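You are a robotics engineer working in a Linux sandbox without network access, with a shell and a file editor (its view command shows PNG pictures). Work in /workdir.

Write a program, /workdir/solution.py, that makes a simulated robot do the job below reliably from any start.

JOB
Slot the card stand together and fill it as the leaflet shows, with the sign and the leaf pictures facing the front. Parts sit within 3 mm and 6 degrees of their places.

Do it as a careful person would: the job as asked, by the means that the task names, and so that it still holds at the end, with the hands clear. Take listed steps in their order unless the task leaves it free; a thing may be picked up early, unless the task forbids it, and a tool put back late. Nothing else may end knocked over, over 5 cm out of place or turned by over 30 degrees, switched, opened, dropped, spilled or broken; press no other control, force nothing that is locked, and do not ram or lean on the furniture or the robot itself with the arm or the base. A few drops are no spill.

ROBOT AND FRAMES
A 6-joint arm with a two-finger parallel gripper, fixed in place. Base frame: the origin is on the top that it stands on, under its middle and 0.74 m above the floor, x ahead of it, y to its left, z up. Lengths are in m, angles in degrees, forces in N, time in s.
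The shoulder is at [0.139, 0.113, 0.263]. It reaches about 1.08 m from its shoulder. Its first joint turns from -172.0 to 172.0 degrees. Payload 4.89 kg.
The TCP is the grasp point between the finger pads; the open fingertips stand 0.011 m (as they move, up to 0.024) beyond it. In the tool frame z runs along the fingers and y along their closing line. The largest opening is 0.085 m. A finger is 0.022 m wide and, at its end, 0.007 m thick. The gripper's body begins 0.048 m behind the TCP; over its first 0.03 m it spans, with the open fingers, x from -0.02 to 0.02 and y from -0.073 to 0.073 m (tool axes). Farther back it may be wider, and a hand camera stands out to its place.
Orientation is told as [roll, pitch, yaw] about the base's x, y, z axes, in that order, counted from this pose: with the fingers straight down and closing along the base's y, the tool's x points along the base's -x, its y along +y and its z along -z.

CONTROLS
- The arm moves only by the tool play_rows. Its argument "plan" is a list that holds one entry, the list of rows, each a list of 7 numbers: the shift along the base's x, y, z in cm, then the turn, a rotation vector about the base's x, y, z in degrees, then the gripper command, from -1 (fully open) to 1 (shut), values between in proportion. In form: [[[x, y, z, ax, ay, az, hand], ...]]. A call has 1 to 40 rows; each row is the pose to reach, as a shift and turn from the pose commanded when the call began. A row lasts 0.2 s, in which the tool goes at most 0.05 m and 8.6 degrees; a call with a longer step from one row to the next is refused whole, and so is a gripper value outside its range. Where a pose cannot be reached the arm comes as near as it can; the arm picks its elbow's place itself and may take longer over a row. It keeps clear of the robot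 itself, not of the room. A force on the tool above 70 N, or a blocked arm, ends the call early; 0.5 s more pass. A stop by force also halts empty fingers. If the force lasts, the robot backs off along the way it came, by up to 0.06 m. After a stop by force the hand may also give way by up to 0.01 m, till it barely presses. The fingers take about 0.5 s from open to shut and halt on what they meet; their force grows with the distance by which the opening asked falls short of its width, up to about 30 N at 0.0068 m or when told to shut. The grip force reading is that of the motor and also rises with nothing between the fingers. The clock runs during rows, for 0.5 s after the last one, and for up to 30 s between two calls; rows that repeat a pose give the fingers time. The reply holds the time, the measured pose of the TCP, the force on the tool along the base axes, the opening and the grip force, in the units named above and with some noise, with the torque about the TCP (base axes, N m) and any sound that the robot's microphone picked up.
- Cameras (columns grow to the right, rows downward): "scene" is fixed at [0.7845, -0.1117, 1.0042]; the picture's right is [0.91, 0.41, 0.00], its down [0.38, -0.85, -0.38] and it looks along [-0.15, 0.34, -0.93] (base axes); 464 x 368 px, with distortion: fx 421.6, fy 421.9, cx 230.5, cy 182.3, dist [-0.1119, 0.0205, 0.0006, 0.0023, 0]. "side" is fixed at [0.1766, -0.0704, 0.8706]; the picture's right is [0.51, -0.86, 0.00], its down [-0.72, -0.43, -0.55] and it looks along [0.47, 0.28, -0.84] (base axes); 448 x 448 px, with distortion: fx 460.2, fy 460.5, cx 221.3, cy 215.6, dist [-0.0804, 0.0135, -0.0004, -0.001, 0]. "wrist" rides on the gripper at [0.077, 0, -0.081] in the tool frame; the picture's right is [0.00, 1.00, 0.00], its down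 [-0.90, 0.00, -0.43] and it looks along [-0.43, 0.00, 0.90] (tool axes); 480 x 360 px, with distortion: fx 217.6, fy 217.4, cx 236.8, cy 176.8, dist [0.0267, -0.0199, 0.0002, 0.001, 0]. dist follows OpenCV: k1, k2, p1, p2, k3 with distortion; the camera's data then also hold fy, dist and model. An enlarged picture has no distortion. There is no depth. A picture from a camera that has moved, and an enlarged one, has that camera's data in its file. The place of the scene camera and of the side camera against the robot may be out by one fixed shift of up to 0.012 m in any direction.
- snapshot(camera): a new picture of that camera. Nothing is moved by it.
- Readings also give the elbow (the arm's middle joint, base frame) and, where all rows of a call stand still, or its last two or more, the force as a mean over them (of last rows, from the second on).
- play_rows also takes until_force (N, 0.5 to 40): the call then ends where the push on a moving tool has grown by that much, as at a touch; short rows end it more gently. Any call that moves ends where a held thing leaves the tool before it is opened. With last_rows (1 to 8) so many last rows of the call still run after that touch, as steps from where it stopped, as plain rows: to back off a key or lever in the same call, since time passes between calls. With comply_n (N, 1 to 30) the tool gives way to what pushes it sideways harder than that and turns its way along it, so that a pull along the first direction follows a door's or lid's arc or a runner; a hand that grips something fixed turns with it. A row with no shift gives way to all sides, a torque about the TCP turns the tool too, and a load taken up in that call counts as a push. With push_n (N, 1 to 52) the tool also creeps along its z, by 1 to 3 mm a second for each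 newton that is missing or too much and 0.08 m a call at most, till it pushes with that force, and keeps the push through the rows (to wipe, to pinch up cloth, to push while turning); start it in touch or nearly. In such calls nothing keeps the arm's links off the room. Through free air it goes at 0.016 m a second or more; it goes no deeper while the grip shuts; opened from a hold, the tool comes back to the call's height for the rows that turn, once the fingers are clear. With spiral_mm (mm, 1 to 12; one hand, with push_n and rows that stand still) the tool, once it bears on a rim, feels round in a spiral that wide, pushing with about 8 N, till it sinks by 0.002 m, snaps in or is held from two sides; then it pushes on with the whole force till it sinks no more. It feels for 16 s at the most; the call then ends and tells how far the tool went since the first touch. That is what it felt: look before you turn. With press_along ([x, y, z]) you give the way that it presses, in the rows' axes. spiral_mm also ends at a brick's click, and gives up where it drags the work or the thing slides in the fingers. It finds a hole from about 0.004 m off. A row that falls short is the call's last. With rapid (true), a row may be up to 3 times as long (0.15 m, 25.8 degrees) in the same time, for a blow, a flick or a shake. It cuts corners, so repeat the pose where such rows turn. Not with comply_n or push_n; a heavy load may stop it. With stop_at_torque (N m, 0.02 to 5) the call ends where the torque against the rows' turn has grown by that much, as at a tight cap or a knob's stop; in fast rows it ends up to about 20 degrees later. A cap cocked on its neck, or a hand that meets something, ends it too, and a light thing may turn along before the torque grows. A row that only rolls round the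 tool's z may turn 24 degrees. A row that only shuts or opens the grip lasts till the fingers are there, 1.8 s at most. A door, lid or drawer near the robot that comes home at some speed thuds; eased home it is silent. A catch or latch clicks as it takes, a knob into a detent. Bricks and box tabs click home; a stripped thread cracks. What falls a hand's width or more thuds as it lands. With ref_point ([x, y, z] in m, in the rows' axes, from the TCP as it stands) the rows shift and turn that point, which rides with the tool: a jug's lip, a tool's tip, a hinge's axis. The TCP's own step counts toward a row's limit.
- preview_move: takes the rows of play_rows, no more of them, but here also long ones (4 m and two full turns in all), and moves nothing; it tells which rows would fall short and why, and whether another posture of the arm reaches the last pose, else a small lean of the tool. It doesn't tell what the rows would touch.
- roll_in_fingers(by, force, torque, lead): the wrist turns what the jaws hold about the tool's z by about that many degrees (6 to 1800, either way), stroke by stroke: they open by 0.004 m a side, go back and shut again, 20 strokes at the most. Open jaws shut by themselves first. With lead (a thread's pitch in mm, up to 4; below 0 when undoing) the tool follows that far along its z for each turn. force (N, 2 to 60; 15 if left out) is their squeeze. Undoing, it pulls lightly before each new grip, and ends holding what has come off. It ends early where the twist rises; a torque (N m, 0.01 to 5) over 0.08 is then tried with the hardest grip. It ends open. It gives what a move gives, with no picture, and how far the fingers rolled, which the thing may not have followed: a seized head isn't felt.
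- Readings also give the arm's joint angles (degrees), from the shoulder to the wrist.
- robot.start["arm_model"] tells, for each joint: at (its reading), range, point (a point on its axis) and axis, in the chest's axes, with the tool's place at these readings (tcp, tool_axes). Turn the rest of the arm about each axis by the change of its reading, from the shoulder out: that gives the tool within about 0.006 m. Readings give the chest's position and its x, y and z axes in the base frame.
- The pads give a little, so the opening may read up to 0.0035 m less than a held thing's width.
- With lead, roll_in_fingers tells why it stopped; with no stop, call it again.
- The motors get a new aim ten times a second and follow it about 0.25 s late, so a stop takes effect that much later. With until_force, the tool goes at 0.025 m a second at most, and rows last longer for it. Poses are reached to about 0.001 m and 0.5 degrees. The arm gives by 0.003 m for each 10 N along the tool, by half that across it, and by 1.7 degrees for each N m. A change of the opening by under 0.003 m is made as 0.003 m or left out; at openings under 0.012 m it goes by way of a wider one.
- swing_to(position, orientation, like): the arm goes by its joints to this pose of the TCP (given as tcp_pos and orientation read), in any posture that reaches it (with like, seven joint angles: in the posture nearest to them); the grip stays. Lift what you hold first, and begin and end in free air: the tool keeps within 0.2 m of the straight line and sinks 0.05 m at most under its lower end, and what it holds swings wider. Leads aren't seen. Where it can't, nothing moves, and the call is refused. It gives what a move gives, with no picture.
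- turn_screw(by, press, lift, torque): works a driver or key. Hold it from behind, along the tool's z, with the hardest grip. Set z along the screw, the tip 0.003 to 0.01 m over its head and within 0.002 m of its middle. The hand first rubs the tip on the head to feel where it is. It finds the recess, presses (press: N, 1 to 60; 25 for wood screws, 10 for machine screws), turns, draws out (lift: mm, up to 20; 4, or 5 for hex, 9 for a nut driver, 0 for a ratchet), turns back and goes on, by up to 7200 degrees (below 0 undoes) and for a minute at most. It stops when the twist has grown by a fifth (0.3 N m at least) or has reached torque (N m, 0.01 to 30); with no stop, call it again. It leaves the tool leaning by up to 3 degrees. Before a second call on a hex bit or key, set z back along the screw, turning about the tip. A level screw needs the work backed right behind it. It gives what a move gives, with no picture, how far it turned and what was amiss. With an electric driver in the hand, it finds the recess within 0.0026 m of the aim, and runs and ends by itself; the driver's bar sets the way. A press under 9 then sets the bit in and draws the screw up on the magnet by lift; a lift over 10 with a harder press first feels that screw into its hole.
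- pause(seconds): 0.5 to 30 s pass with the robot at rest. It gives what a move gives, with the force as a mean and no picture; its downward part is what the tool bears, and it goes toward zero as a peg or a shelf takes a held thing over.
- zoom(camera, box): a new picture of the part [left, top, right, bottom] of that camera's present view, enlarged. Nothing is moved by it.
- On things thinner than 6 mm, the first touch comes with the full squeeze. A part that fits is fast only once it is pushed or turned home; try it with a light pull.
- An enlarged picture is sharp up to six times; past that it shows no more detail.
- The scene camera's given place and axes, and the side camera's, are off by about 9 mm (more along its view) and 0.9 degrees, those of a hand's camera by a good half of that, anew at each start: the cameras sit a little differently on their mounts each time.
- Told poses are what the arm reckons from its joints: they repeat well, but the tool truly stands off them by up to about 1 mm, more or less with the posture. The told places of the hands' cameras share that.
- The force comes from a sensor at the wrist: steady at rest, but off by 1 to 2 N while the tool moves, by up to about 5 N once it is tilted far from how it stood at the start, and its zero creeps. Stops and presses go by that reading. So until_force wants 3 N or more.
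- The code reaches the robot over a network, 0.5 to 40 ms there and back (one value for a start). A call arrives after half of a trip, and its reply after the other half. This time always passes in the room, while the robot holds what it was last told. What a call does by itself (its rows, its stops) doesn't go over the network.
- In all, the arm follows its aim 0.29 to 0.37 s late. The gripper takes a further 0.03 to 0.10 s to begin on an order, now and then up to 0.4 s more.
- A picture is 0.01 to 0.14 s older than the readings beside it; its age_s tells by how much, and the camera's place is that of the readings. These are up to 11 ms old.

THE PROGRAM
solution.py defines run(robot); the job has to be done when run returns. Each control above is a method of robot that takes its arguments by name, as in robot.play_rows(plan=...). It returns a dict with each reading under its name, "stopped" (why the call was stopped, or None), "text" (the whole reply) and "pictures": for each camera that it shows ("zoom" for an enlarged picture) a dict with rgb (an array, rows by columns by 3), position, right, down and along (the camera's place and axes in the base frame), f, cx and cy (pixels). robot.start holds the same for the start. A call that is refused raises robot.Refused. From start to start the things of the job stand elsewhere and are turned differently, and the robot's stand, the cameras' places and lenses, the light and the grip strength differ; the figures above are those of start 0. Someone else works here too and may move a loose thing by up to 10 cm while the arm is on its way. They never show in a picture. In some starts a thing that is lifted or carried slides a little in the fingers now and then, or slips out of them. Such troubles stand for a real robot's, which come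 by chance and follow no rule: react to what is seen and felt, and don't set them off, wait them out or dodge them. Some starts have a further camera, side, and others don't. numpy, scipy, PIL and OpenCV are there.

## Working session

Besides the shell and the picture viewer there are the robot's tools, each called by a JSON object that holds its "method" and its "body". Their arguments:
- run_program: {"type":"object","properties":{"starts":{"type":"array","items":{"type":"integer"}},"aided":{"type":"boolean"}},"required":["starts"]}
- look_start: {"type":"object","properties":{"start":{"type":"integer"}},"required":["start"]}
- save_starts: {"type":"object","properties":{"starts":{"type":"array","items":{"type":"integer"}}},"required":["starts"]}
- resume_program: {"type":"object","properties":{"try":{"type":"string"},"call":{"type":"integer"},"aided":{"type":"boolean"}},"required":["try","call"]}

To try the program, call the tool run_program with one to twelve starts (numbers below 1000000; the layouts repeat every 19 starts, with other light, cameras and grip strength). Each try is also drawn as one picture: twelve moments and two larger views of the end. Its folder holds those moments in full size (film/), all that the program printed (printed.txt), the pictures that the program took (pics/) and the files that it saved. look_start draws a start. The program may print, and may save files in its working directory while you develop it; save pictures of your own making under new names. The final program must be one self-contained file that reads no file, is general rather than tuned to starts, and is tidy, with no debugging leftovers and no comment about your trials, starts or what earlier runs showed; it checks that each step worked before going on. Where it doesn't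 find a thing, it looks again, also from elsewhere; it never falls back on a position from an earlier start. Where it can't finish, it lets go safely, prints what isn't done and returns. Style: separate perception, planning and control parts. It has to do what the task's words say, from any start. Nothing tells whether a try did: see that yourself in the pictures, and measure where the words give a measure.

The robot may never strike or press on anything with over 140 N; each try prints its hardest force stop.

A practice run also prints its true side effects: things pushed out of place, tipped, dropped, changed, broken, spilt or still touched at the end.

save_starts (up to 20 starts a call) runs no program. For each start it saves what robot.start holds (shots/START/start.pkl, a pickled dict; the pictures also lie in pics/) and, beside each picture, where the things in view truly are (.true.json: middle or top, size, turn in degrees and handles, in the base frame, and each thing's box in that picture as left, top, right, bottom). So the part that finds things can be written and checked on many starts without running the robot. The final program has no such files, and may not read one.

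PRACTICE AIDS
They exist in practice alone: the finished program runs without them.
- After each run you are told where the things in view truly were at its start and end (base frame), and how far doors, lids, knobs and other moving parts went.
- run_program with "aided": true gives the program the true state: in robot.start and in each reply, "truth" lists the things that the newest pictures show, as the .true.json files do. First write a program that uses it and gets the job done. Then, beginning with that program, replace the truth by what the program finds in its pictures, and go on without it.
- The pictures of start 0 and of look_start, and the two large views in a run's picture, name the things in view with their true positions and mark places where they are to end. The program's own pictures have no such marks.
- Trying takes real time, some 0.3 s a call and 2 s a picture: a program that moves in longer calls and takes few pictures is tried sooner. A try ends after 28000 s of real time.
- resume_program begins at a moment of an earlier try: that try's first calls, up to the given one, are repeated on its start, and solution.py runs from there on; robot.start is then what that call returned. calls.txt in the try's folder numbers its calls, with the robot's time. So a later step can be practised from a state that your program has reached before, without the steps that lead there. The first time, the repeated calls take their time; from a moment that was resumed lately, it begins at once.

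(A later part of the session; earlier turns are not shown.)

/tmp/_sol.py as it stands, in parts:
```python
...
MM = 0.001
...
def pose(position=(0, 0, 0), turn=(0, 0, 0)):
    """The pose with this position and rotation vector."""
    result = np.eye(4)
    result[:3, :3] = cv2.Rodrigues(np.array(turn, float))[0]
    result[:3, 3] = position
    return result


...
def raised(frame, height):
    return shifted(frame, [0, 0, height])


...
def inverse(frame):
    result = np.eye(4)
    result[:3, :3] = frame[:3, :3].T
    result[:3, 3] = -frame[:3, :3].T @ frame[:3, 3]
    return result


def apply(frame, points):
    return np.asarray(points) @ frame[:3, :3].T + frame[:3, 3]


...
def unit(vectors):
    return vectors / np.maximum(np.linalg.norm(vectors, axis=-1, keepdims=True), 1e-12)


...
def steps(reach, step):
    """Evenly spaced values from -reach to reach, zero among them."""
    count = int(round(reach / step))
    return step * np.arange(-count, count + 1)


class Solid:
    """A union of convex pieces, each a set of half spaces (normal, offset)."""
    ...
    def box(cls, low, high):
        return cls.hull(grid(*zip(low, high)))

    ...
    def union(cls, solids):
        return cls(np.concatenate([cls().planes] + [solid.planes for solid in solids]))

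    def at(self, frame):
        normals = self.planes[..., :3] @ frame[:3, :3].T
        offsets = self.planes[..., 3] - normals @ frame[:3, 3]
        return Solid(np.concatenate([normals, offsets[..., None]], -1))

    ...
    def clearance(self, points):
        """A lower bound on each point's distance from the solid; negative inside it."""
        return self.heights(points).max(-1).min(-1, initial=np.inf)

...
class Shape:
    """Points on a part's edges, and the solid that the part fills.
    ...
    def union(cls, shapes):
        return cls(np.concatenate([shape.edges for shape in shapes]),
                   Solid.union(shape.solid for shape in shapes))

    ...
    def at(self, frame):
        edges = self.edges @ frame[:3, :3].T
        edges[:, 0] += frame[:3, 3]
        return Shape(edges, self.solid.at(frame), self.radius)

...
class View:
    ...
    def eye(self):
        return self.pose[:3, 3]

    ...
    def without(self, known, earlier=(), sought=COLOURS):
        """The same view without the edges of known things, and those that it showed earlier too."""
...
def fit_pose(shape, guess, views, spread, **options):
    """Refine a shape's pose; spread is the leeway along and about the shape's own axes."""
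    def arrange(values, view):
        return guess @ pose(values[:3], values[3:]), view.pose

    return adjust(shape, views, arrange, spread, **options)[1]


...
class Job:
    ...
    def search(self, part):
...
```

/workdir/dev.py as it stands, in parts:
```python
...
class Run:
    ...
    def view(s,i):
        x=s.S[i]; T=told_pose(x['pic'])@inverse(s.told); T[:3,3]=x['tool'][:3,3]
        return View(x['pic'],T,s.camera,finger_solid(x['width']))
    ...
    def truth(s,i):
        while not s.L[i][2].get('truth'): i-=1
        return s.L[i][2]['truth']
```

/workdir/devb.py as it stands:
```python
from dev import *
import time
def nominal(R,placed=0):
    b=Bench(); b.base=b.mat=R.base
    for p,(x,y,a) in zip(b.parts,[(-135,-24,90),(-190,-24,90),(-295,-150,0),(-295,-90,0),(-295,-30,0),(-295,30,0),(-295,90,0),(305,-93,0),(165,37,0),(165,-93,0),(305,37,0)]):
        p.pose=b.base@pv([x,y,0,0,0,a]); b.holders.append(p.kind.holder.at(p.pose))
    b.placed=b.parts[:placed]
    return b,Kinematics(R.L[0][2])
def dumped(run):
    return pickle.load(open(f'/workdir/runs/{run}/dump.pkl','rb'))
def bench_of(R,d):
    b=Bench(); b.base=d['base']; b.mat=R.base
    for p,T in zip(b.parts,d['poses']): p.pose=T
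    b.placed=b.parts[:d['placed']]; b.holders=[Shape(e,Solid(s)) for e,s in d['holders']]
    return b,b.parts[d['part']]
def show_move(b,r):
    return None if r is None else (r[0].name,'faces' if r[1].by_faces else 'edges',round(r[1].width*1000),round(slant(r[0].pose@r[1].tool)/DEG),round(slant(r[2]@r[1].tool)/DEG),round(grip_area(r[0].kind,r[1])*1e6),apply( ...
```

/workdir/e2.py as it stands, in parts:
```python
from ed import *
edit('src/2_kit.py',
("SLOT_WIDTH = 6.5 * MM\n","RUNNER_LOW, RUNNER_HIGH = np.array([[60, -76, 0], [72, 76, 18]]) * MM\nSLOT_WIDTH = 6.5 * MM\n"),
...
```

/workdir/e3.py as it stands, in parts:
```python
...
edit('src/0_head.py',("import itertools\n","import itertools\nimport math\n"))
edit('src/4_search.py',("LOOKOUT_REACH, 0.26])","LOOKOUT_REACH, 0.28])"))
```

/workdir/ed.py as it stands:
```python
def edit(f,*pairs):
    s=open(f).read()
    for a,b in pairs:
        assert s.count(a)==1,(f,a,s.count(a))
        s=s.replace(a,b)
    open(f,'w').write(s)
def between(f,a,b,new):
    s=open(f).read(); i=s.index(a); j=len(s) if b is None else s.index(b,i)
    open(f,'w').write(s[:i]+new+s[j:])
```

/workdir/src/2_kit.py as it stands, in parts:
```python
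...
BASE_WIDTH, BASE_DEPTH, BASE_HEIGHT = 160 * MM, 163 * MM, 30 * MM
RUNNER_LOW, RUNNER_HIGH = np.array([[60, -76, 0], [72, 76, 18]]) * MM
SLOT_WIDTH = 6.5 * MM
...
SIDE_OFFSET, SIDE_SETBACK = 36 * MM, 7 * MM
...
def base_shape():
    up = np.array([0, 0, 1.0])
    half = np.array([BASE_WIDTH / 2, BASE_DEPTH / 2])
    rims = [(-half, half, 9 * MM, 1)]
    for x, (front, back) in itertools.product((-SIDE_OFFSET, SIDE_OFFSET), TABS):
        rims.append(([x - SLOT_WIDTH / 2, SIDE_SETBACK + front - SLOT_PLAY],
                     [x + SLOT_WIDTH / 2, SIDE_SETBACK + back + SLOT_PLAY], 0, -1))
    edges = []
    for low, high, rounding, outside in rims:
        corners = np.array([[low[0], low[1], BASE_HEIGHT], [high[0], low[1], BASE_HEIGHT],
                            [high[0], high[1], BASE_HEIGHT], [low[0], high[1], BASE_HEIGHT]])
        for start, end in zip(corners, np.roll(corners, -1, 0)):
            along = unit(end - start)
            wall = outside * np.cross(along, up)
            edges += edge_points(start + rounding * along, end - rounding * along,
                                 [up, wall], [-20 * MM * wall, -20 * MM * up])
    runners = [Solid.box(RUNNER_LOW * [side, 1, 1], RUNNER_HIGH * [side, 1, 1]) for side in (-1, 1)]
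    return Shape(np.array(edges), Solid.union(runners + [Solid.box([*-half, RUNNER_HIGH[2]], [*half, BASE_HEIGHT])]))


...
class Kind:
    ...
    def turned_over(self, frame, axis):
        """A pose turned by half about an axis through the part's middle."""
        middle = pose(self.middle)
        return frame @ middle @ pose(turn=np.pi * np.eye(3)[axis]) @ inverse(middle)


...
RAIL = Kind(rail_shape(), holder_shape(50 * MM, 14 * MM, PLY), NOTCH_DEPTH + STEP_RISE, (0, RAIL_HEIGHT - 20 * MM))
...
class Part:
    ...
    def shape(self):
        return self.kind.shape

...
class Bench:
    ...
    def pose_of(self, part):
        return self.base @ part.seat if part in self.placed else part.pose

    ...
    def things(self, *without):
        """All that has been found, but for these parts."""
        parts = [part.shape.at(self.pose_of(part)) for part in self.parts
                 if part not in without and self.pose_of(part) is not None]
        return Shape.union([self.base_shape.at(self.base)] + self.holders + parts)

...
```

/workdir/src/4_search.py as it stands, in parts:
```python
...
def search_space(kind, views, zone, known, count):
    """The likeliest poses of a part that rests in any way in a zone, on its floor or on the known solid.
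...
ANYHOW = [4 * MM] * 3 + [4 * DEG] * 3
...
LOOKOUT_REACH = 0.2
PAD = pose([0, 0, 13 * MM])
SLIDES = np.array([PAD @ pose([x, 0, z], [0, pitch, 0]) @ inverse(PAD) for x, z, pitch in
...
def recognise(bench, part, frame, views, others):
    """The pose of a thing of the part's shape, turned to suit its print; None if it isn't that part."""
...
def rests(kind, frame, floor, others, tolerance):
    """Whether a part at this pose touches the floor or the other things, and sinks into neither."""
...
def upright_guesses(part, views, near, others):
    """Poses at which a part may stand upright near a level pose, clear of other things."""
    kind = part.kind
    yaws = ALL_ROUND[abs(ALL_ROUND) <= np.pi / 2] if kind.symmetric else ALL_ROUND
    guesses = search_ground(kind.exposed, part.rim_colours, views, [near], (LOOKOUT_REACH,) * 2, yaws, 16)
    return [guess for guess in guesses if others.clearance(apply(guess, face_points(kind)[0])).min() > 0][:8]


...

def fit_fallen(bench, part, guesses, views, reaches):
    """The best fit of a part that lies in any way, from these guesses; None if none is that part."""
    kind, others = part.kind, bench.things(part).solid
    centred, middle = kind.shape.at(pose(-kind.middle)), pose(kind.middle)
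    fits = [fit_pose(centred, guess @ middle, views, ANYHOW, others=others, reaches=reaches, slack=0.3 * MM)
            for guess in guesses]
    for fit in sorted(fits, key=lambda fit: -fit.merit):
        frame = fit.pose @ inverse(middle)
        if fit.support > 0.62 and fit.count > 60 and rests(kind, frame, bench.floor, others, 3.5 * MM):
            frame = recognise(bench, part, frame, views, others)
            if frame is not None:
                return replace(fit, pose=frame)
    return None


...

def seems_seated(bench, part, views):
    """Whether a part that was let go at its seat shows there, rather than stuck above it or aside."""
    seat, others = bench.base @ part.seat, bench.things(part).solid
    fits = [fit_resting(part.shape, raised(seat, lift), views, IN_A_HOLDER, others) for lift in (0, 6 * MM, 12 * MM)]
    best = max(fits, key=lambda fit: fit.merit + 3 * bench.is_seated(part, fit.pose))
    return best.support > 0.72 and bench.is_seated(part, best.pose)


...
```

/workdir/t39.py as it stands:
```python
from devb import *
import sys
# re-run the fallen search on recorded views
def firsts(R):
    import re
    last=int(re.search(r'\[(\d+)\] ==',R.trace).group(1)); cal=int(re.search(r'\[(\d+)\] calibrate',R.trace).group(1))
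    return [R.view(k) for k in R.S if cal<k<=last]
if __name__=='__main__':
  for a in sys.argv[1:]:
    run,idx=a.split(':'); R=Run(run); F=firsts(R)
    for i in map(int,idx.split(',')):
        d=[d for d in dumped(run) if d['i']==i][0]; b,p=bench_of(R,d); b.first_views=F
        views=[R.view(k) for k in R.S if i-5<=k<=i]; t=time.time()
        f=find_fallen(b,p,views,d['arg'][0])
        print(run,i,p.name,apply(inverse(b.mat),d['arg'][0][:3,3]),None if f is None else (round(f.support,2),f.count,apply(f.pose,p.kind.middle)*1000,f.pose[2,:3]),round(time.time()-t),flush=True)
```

View /workdir/pics/o.png

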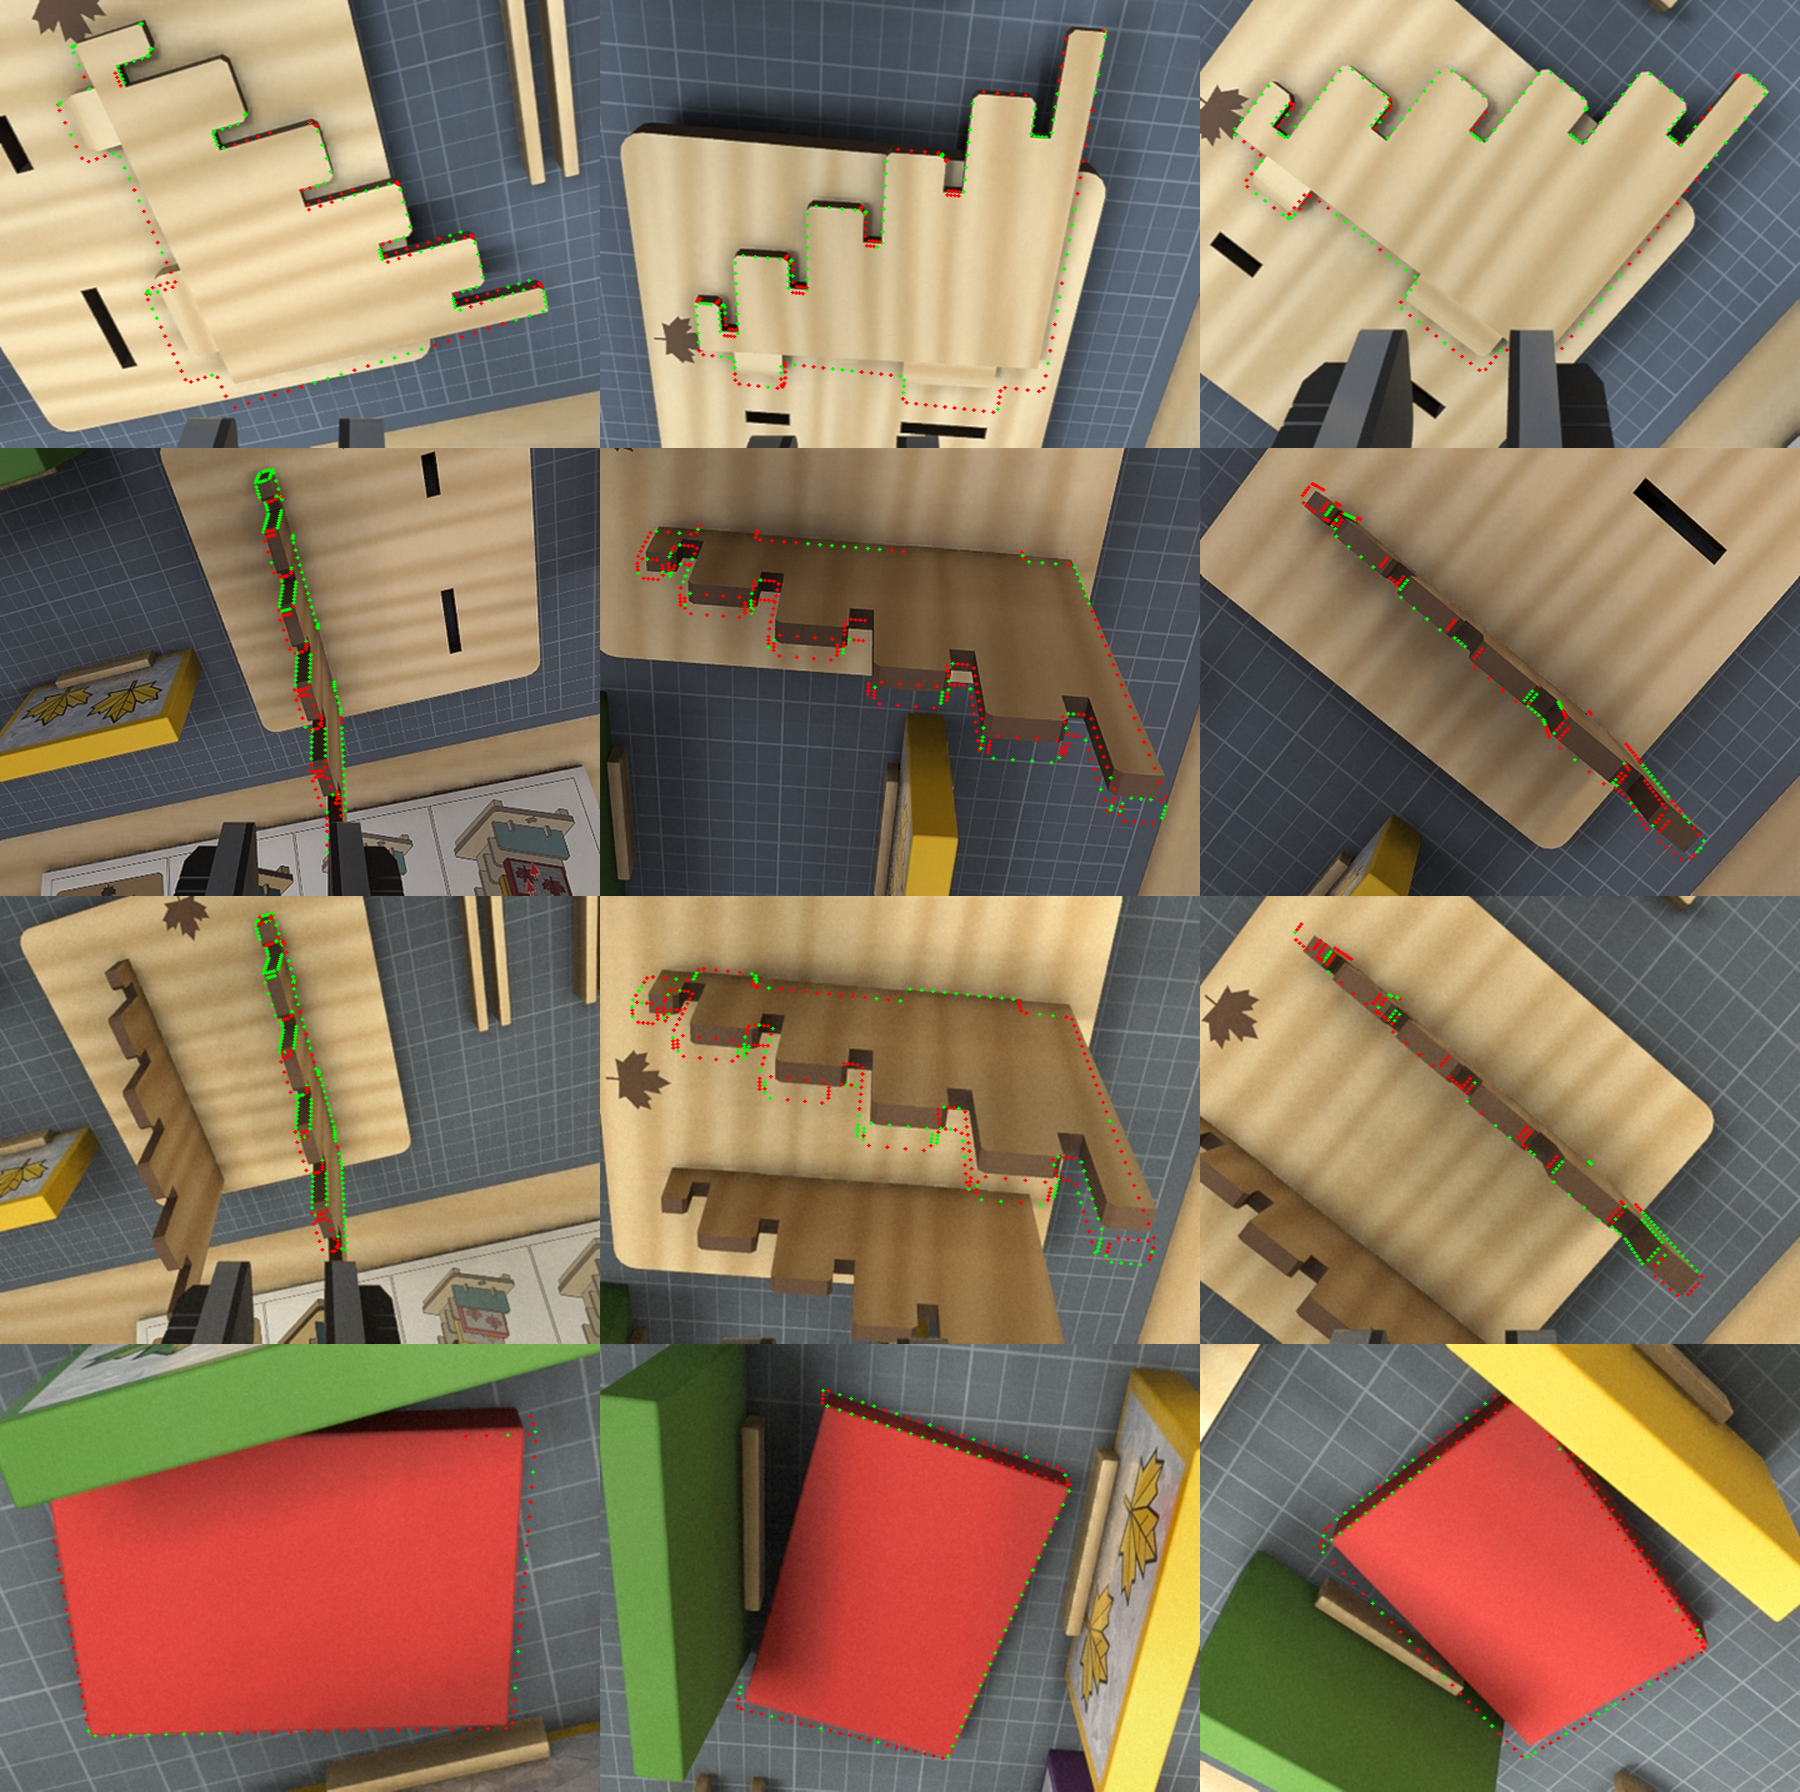

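```bash
cd /workdir; cat > e4.py <<'EOF'
from ed import *
edit('src/2_kit.py',
("""    runners = [Solid.box(RUNNER_LOW * [side, 1, 1], RUNNER_HIGH * [side, 1, 1]) for side in (-1, 1)]
    return Shape(np.array(edges), Solid.union(runners + [Solid.box([*-half, RUNNER_HIGH[2]], [*half, BASE_HEIGHT])]))""",
"""    inner, outer = SIDE_OFFSET - SLOT_WIDTH / 2, SIDE_OFFSET + SLOT_WIDTH / 2
    strips = [Solid.box([left, -half[1], RUNNER_HIGH[2]], [right, half[1], BASE_HEIGHT])
              for left, right in ((-half[0], -outer), (-inner, inner), (outer, half[0]))]
    runners = [Solid.box(RUNNER_LOW * [side, 1, 1], RUNNER_HIGH * [side, 1, 1]) for side in (-1, 1)]
    return Shape(np.array(edges), Solid.union(strips + runners))"""))
between('src/4_search.py','def fit_fallen','def seems_seated','''def settled(kind, frame, floor, others):
    """A pose squared to the nearest level one, and lowered or raised to where the part would rest."""
    axis = abs(frame[2, :3]).argmax()
    turn = np.cross(frame[:3, axis] * np.sign(frame[2, axis]), [0, 0, 1])
    middle = apply(frame, kind.middle)
    level = pose(middle, unit(turn) * np.arcsin(np.linalg.norm(turn))) @ pose(-middle) @ frame
    points = apply(level, kind.shape.points)
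    lifts = steps(15 * MM, 1 * MM)
    free = [lift for lift in lifts[lifts + points[:, 2].min() > floor - 0.5 * MM]
            if others.clearance(points + [0, 0, lift]).min() > -1 * MM]
    return raised(level, min(free, default=0))


def fit_fallen(bench, part, guesses, views, reaches):
    """The best fit of a part that lies in any way, from these guesses; None if none is that part.

    The best is jolted and fitted again for as long as that gives a better one.
    """
    kind, others = part.kind, bench.things(part).solid
    centred, middle = kind.shape.at(pose(-kind.middle)), pose(kind.middle)

    def improved(best, guesses, reaches):
        fits = [fit_pose(centred, guess @ middle, views, ANYHOW, others=others, reaches=reaches, slack=0.3 * MM)
                for guess in guesses]
        for fit in sorted(fits, key=lambda fit: -fit.merit):
            frame = fit.pose @ inverse(middle)
            if fit.merit > (0 if best is None else best.merit + 0.3) and rests(kind, frame, bench.floor, others, 3.5 * MM):
                frame = recognise(bench, part, frame, views, others)
                if frame is not None:
                    return replace(fit, pose=frame)
        return None

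    best, better = None, improved(None, guesses, reaches)
    while better:
        best = better
        starts = [settled(kind, best.pose, bench.floor, others)] + list(best.pose @ middle @ JOLTS @ inverse(middle))
        better = improved(best, starts, (3 * MM, 1.5 * MM))
    return best if best and best.support > 0.65 and best.count > 60 else None


def find_fallen(bench, part, views, near):
    """The fit of a part that stands or lies in any way near a level pose, or None."""
    known = bench.things(part)
    fresh = [view.without(known, bench.first_views, part.rim_colours) for view in views]
    zone = Solid.box([-LOOKOUT_REACH, -LOOKOUT_REACH, -4 * MM], [LOOKOUT_REACH, LOOKOUT_REACH, 0.28]).at(near)
    lying = [guess for guess in search_space(part.kind, fresh, zone, known.solid, 100)
             if rests(part.kind, guess, bench.floor, known.solid, 12 * MM)]
    upright = upright_guesses(part, [view.without(known) for view in views], near, known.solid)
    seats = [bench.base @ other.seat for other in bench.parts if other.kind is part.kind and other not in bench.placed]
    return fit_fallen(bench, part, lying[:20] + upright[:4] + seats, views, (5 * MM, 3 * MM, 1.5 * MM))


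def refit_fallen(bench, part, frame, views):
    """The fit of a part in closer views, which also tell a rail's top from its foot; or None."""
    ways = [frame, part.kind.turned_over(frame, 1)] if part.kind is RAIL else [frame]
    return fit_fallen(bench, part, [way @ jolt for way in ways for jolt in [np.eye(4), *JOLTS[:6]]], views, (3 * MM, 1.5 * MM))


''')
edit('src/4_search.py',("PAD = pose(","JOLTS = np.array([pose(*np.split(way * jolt, 2)) for jolt in np.diag(ANYHOW) for way in (-1, 1)])\nPAD = pose("))
EOF
python e4.py; cat > t41.py <<'EOF'
from devb import *
from t39 import firsts
import sys,re
mode=sys.argv[1]
for run in sys.argv[2:]:
    R=Run(run); F=firsts(R); old={int(m.group(1)):m.group(3) for m in re.finditer(r'\[(\d+)\] +('+mode+r')_fallen (.*)',R.trace)}
    for d in dumped(run):
        i=d['i']
        if i not in old or not d['arg']: continue
        b,p=bench_of(R,d); b.first_views=F; idx=[i]
        while idx[-1]-2 in R.S and len(idx)<3+(p.printed and mode=='refit' and run>='016'): idx.append(idx[-1]-2)
        views=[R.view(k) for k in idx[::-1]]; t=time.time()
        f=(refit_fallen(b,p,d['arg'][0],views) if mode=='refit' else find_fallen(b,p,views,d['arg'][0]))
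        ref=apply(f.pose if f else d['arg'][0],p.kind.middle); word={'side':'stepped side','rail':'rail'}.get(p.name.split()[-1],p.name if 'box' in p.name else 'rail')
        known=[apply(b.pose_of(q),q.kind.middle) for q in b.parts if q is not p and b.pose_of(q) is not None]
        T=[x for k in idx for x in R.truth(k) if word in x['name'] and min(np.linalg.norm(np.array(known)-x['centre'],axis=1))>.008]
        T=min(T,key=lambda x:np.linalg.norm(x['centre']-ref)) if T else None
        o=re.search(r'\d\.\d\d|None',old[i]).group(0)
        print(run[-11:],i,p.name[:12].ljust(12),'old',o,'new',f and f'{f.support:.2f}/{f.count}/{f.merit:.0f}','err',T and ((ref-T['centre'])*1000).round(),'tilt',T and T['tilt'],f and round(np.degrees(np.arccos(min(1,abs(f.pose[2,2]))))),f'{time.time()-t:.0f}s',flush=True)
EOF
(python t41.py refit 014_start2{6,7} 015_start{29,30,31,32,33,34} > /tmp/a.txt 2>&1 &  python t41.py refit 016_start{29,31,32,33,34} > /tmp/b.txt 2>&1; wait); cat /tmp/a.txt /tmp/b.txt
```

```text
014_start26 49 right steppe old 0.88 new 0.88/566/17 err [ 1. -1.  1.] tilt 101 79 3s
014_start26 71 right steppe old None new None err [-42. -46.  42.] tilt 90 None 1s
014_start26 83 right steppe old 0.86 new 0.89/597/19 err [ 0. -1.  0.] tilt 90 90 7s
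014_start26 104 left stepped old 0.92 new 0.92/759/21 err [ 0. -1.  1.] tilt 0 0 6s
014_start26 125 right steppe old 0.88 new 0.88/431/19 err [ 0. -1.  1.] tilt 90 90 3s
014_start26 211 plain rail 1 old 0.99 new 0.99/266/25 err [ 0. -1.  1.] tilt 0 0 2s
014_start26 233 plain rail 2 old 0.98 new 0.98/267/25 err [ 1. -1.  0.] tilt 0 0 1s
014_start26 297 plain rail 4 old 0.91 new 0.90/243/21 err [ 0. -1. -0.] tilt 13 13 1s
014_start26 360 yellow card  old 1.00 new 1.00/259/26 err [ 1. -1.  1.] tilt 0 0 2s
014_start27 94 sign rail    old 1.00 new 1.00/299/27 err [-0.  0.  0.] tilt 0 0 3s
014_start27 189 plain rail 2 old 1.00 new 1.00/292/27 err [-0.  0.  0.] tilt 0 0 2s
014_start27 234 plain rail 3 old 0.96 new 0.95/244/24 err [ 0.  0. -0.] tilt 14 14 3s
015_start29 70 left stepped old 0.93 new 0.93/719/21 err [-1.  1.  1.] tilt 0 0 5s
015_start29 181 plain rail 3 old 0.99 new 0.99/295/26 err [-2.  1.  1.] tilt 0 0 2s
015_start29 234 plain rail 4 old 1.00 new 1.00/316/25 err [-1.  0.  1.] tilt 0 0 2s
015_start30 49 right steppe old 0.94 new 0.94/761/21 err [ 1. -0.  0.] tilt 0 0 4s
015_start30 120 sign rail    old 0.99 new 0.99/292/26 err [ 1. -1.  0.] tilt 0 0 2s
015_start30 207 plain rail 3 old 1.00 new 1.00/253/27 err [ 0. -0.  1.] tilt 13 13 2s
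015_start30 313 green card b old 0.97 new 0.97/317/19 err [ 1. -0. -1.] tilt 94 86 2s
015_start30 334 green card b old 0.98 new 0.98/321/24 err [ 1. -0.  1.] tilt 90 90 2s
015_start30 355 green card b old 0.96 new 0.96/377/21 err [ 1. -1.  0.] tilt 0 0 1s
015_start31 61 right steppe old None new None err [-205.  119.   25.] tilt 90 None 1s
015_start32 112 plain rail 1 old 0.99 new 0.99/247/26 err [-1. -1.  0.] tilt 0 0 2s
015_start32 163 plain rail 2 old 0.95 new 0.95/345/22 err [-0. -1.  0.] tilt 171 9 2s
015_start32 183 plain rail 2 old 0.95 new 0.95/456/22 err [-1. -1.  0.] tilt 90 90 4s
015_start32 228 plain rail 3 old 0.98 new 0.98/280/23 err [-0. -1.  0.] tilt 0 0 2s
015_start32 249 plain rail 3 old 0.99 new 1.00/291/26 err [-1. -1.  1.] tilt 0 0 2s
015_start33 49 right steppe old None new None err [ 20. 182.  17.] tilt 82 None 2s
015_start34 87 left stepped old 0.86 new 0.86/678/16 err [-0. -1. -0.] tilt 90 90 4s
015_start34 108 left stepped old None new None err [-24.  52.  35.] tilt 77 None 2s
015_start34 120 left stepped old 0.89 new 0.88/684/16 err [-1. -1.  0.] tilt 77 77 4s
015_start34 141 left stepped old 0.98 new 0.98/800/24 err [-0.  0. -0.] tilt 0 0 5s
015_start34 224 plain rail 1 old 0.99 new 0.99/361/25 err [-1.  0. -0.] tilt 41 41 3s
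015_start34 310 plain rail 4 old 0.99 new 0.99/251/27 err [-0. -0. -0.] tilt 0 0 1s
015_start34 413 purple card  old 0.99 new 0.99/369/23 err [-0. -1. -0.] tilt 101 79 1s
015_start34 435 purple card  old 1.00 new 1.00/232/25 err [-0. -1. -1.] tilt 90 90 2s
015_start34 457 purple card  old 0.94 new 0.94/416/20 err [-0. -1. -0.] tilt 180 0 1s
016_start29 61 right steppe old 0.73 new 0.86/604/16 err [-1.  1.  1.] tilt 90 90 7s
016_start31 61 right steppe old 0.89 new 0.88/533/18 err [ 0.  0. -0.] tilt 90 90 4s
016_start31 81 right steppe old 0.95 new 0.95/847/20 err [-1.  1. -0.] tilt 90 90 4s
016_start31 103 right steppe old 0.95 new 0.95/748/22 err [ 0.  0. -0.] tilt 0 0 4s
016_start31 190 plain rail 1 old 1.00 new 1.00/310/24 err [-1. -0.  1.] tilt 6 6 2s
016_start31 256 plain rail 3 old 0.99 new 0.98/288/24 err [-1. -0.  0.] tilt 0 0 2s
016_start31 301 plain rail 4 old 0.90 new 0.89/520/17 err [-0.  0. -1.] tilt 133 47 2s
016_start31 322 plain rail 4 old 0.97 new 0.97/444/23 err [0. 0. 0.] tilt 90 90 2s
016_start31 343 plain rail 4 old 1.00 new 1.00/307/26 err [-0.  0.  0.] tilt 0 0 2s
016_start31 445 purple card  old 0.99 new 0.94/427/22 err [-1.  0. -0.] tilt 0 0 3s
016_start32 61 right steppe old 0.94 new 0.94/679/22 err [-0. -1.  0.] tilt 0 0 4s
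016_start32 130 sign rail    old 0.97 new 0.97/414/22 err [-1. -1.  0.] tilt 0 0 4s
016_start32 215 plain rail 3 old 0.99 new 0.99/265/26 err [-1. -1.  0.] tilt 0 0 2s
016_start32 287 red card box old 0.70 new 0.70/281/7 err [-9. -3. 12.] tilt 90 85 8s
016_start32 309 red card box old 0.99 new 0.99/469/25 err [-1. -1. -0.] tilt 90 90 2s
016_start32 332 red card box old 1.00 new 1.00/362/27 err [-1. -1. -0.] tilt 0 0 2s
016_start32 379 yellow card  old None new 1.00/318/26 err [-0. -1. -1.] tilt 0 0 4s
016_start32 393 yellow card  old 0.93 new 1.00/322/24 err [-0. -1. -1.] tilt 0 0 3s
016_start33 88 left stepped old 0.66 new 0.95/678/23 err [1. 0. 1.] tilt 0 0 4s
016_start33 185 plain rail 2 old 0.86 new 0.87/424/18 err [ 1. -0.  1.] tilt 90 90 2s
016_start33 206 plain rail 2 old None new None err [ 64. -34.  52.] tilt 90 None 3s
016_start33 218 plain rail 2 old 0.87 new 0.89/415/16 err [0. 0. 0.] tilt 90 90 3s
016_start33 240 plain rail 2 old 0.98 new 0.98/422/23 err [1. 0. 0.] tilt 90 90 3s
016_start33 338 red card box old 0.75 new 0.99/352/25 err [ 0. -0.  1.] tilt 90 90 4s
016_start33 361 green card b old 1.00 new 0.95/385/20 err [0. 1. 1.] tilt 0 1 3s
016_start34 67 right steppe old None new 0.97/701/22 err [ 0. -1. -1.] tilt 0 0 5s
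```

```bash
cd /workdir && ls && wc -l src/*.py && cat build.sh && cat drop.py rec.py
```

```text
__pycache__
build.sh
cal1.py
cal2.py
cal3.py
dev.py
devb.py
devfit.py
drop.py
e1.py
e2.py
e3.py
e4.py
ed.py
explib.py
he0.npy
heldset.py
mont.py
pics
r1.py
rec.py
runs
shots
solution.py
src
src_v1
start0
t1.py
t10.py
t11.py
t12.py
t13.py
t14.py
t15.py
t16.py
t17.py
t18.py
t19.py
t2.py
t20.py
t21.py
t22.py
t23.py
t24.py
t25.py
t26.py
t27.py
t28.py
t29.py
t3.py
t30.py
t31.py
t32.py
t33.py
t34.py
t35.py
t36.py
t37.py
t38.py
t39.py
t4.py
t40.py
t41.py
t5.py
t6.py
t7.py
t8.py
t9.py
tr.sh
x1.py
   24 src/0_head.py
  215 src/1_geometry.py
  265 src/2_kit.py
  282 src/3_view.py
  406 src/4_search.py
  400 src/5_plan.py
  100 src/6_control.py
  347 src/7_job.py
 2039 total
#!/bin/bash
cd /workdir; cat src/[0-9]*.py "$@" > solution.py; python -m py_compile solution.py && wc -l solution.py

# ---- development: deliberate drops ----
import random as _rnd
_install=Job.install
_PLAN=None
_carry=Job.carry
def _dropping(self):
    global _PLAN
    if _PLAN is None:
        _rnd.seed(int(abs(self.bench.base[0,3])*1e7)+SEED); _PLAN=set(_rnd.sample(range(11),NDROP))
    k=self.bench.parts.index(self.load)
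    if k in _PLAN:
        _PLAN.discard(k); arm=self.arm
        hover=self.load.kind.entry+HOVER; drop=-(self.load_points()@self.seat_tool()[2,:3]).min()
        goal=lifted(arm.kinematics,raised(self.seat_tool(),hover),self.bench.top()+HOVER+drop)
        P=path_poses(arm.tool,route(arm.kinematics,arm.tool,goal,hand_outline(0,self.load_points()),self.bench.top()+HOVER),30*MM,6*DEG)
        n=_rnd.randint(2,len(P)); arm.play(P[:n]+P[n-1:n])
        _t('DROP',self.load.name,n,len(P),arm.tool[:3,3]*1000)
        arm.set_opening(arm.width+8*MM); arm.opening=0; arm.play([arm.tool]*5); raise Setback('dropped')
    _carry(self)
Job.carry=_dropping
SEED,NDROP=0,4


# ---- development recorder ----
import pickle as _pk, time as _tm, traceback as _tb
_LOG=[]; _TR=open('trace.txt','w')
np.set_printoptions(precision=2,suppress=True,linewidth=200)
def _f(T): return str(np.r_[T[:3,3]*1000,turn_of(T)/DEG])
def _t(*a): print(f'[{len(_LOG)-1}]',*a,file=_TR,flush=True)
class _Rec:
    def __init__(s, robot):
        s._r=robot; s.start=robot.start; s.Refused=robot.Refused; _LOG.append(('start',{},robot.start))
    def __getattr__(s,n):
        def call(**k):
            r=getattr(s._r,n)(**k); _LOG.append((n,k,r))
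            if r.get('stopped') and 'as much as was asked' not in r['stopped']: _t('   STOP',r['stopped'][:150],r.get('tcp_pos'),r.get('force'),r.get('width'))
            for key in r:
                if 'sound' in key or 'hear' in key: _t('   SOUND',key,r[key])
            return r
        return call
def _wrap(owner,name,post=None,pre=None):
    d=globals() if owner is None else None
    if (name not in d) if owner is None else not hasattr(owner,name): return
    fn=d[name] if owner is None else getattr(owner,name)
    def w(*a,**k):
        c=pre(*a,**k) if pre else None
        try: r=fn(*a,**k)
        except Exception as e:
            _t(name,'RAISED',repr(e)); raise
        if post: post(r,c,*a,**k)
        return r
    if owner is None: d[name]=w
    else: setattr(owner,name,w)
def _ff(f): return 'None' if f is None else f'{f.support:.2f}/{f.count}/{f.merit:.0f}'
_wrap(None,'calibrate',lambda r,c,*a:(np.save('cal.npy',[r[0],r[1].pose]),_t('calibrate',(r[0][:3,3]*1000).round(1),_f(r[1].pose),_ff(r[1]))))
_wrap(None,'find_stand',lambda r,c,b,v,near,ext,*a,**k:_t('  stand',ext,_ff(r),'' if r is None else _f(inverse(near)@r.pose)))
_wrap(None,'fit_held',lambda r,c,p,h,v:_t('  held',_ff(r),len(v),_f(inverse(h)@r.pose)))
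def _rel(b,T): return 'None' if T is None else _f(inverse(b.base)@T)
def _att(k,T): return f'c={apply(T,k.middle)*1000} up={T[2,:3]} yaw={yaw_of(T)/DEG:.0f}'
_wrap(None,'find_delivered',lambda r,c,b,p,*a:r is not None and _t('delivered',p.name,_rel(b,r)))
for _n in ('find_fallen','refit_fallen'): _wrap(None,_n,(lambda n:lambda r,c,b,p,*a:(_t('  ',n,p.name,_ff(r),'' if r is None else _att(p.kind,r.pose),f'{_tm.process_time()-c:.0f}s')))(_n),lambda b,p,*a:(_dump(b,p,a),_tm.process_time())[1])
_DUMP=[]
def _dump(b,p,a):
    _DUMP.append(dict(i=len(_LOG)-1,base=b.base,poses=[q.pose for q in b.parts],placed=len(b.placed),holders=[(h.edges,h.solid.planes) for h in b.holders],part=b.parts.index(p),arg=[x for x in a if isinstance(x,np.ndarray)]))
_wrap(None,'next_move',lambda r,c,k,b,p:_t('  MOVE',None if r is None else (r[0].name,'faces' if r[1].by_faces else 'edges',round(r[1].width*1000),'slants',round(slant(r[0].pose@r[1].tool)/DEG),round(slant(r[2]@r[1].tool)/DEG),'area',round(grip_area(r[0].kind,r[1])*1e6),_att(r[0].kind,inverse(b.base)@r[2])),f'{_tm.process_time()-c:.0f}s'),lambda k,b,p:(_dump(b,p,()),_tm.process_time())[1])
_wrap(Job,'pick',lambda r,c,j,p,g:_t('  picked w',j.arm.width,_f(inverse(c)@p.pose)),lambda j,p,g:(_t('==',p.name,(g.tool[:3,3]*1000).round(),round(slant(g.tool)/DEG)),p.pose)[1])
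_wrap(Job,'insert',lambda r,c,j:_t('  insert',len(_LOG)-c,_f(inverse(j.bench.base@j.load.seat)@j.arm.tool@j.held),j.arm.reading['force']),lambda j:len(_LOG))
_wrap(None,'seems_seated',lambda r,c,b,p,v:_t('  seated',r,len(v)))
_wrap(Job,'let_go',None,lambda j:_t('  let go',j.arm.width,'' if j.load is None else _att(j.load.kind,j.arm.tool@j.held),j.arm.reading['force']))
_fs=fit_resting
def fit_resting(*a,**k):
    import sys
    r=_fs(*a,**k); n=sys._getframe(1).f_code.co_name
    if n not in('<listcomp>','fit_all'): _t('    fit',n,_ff(r),_f(inverse(a[1])@r.pose) if n=='seems_seated' else '')
    return r
for _n in ('install','survey'): _wrap(Job,_n)
_run=run
def run(robot):
    r=_Rec(robot); t=_tm.process_time()
    try: _run(r)
    except Exception: _t(_tb.format_exc()); print(_tb.format_exc()[-400:])
    finally:
        _pk.dump(_LOG,open('log.pkl','wb')); _pk.dump(_DUMP,open('dump.pkl','wb')); print('cpu',round(_tm.process_time()-t),'calls',len(_LOG))
```

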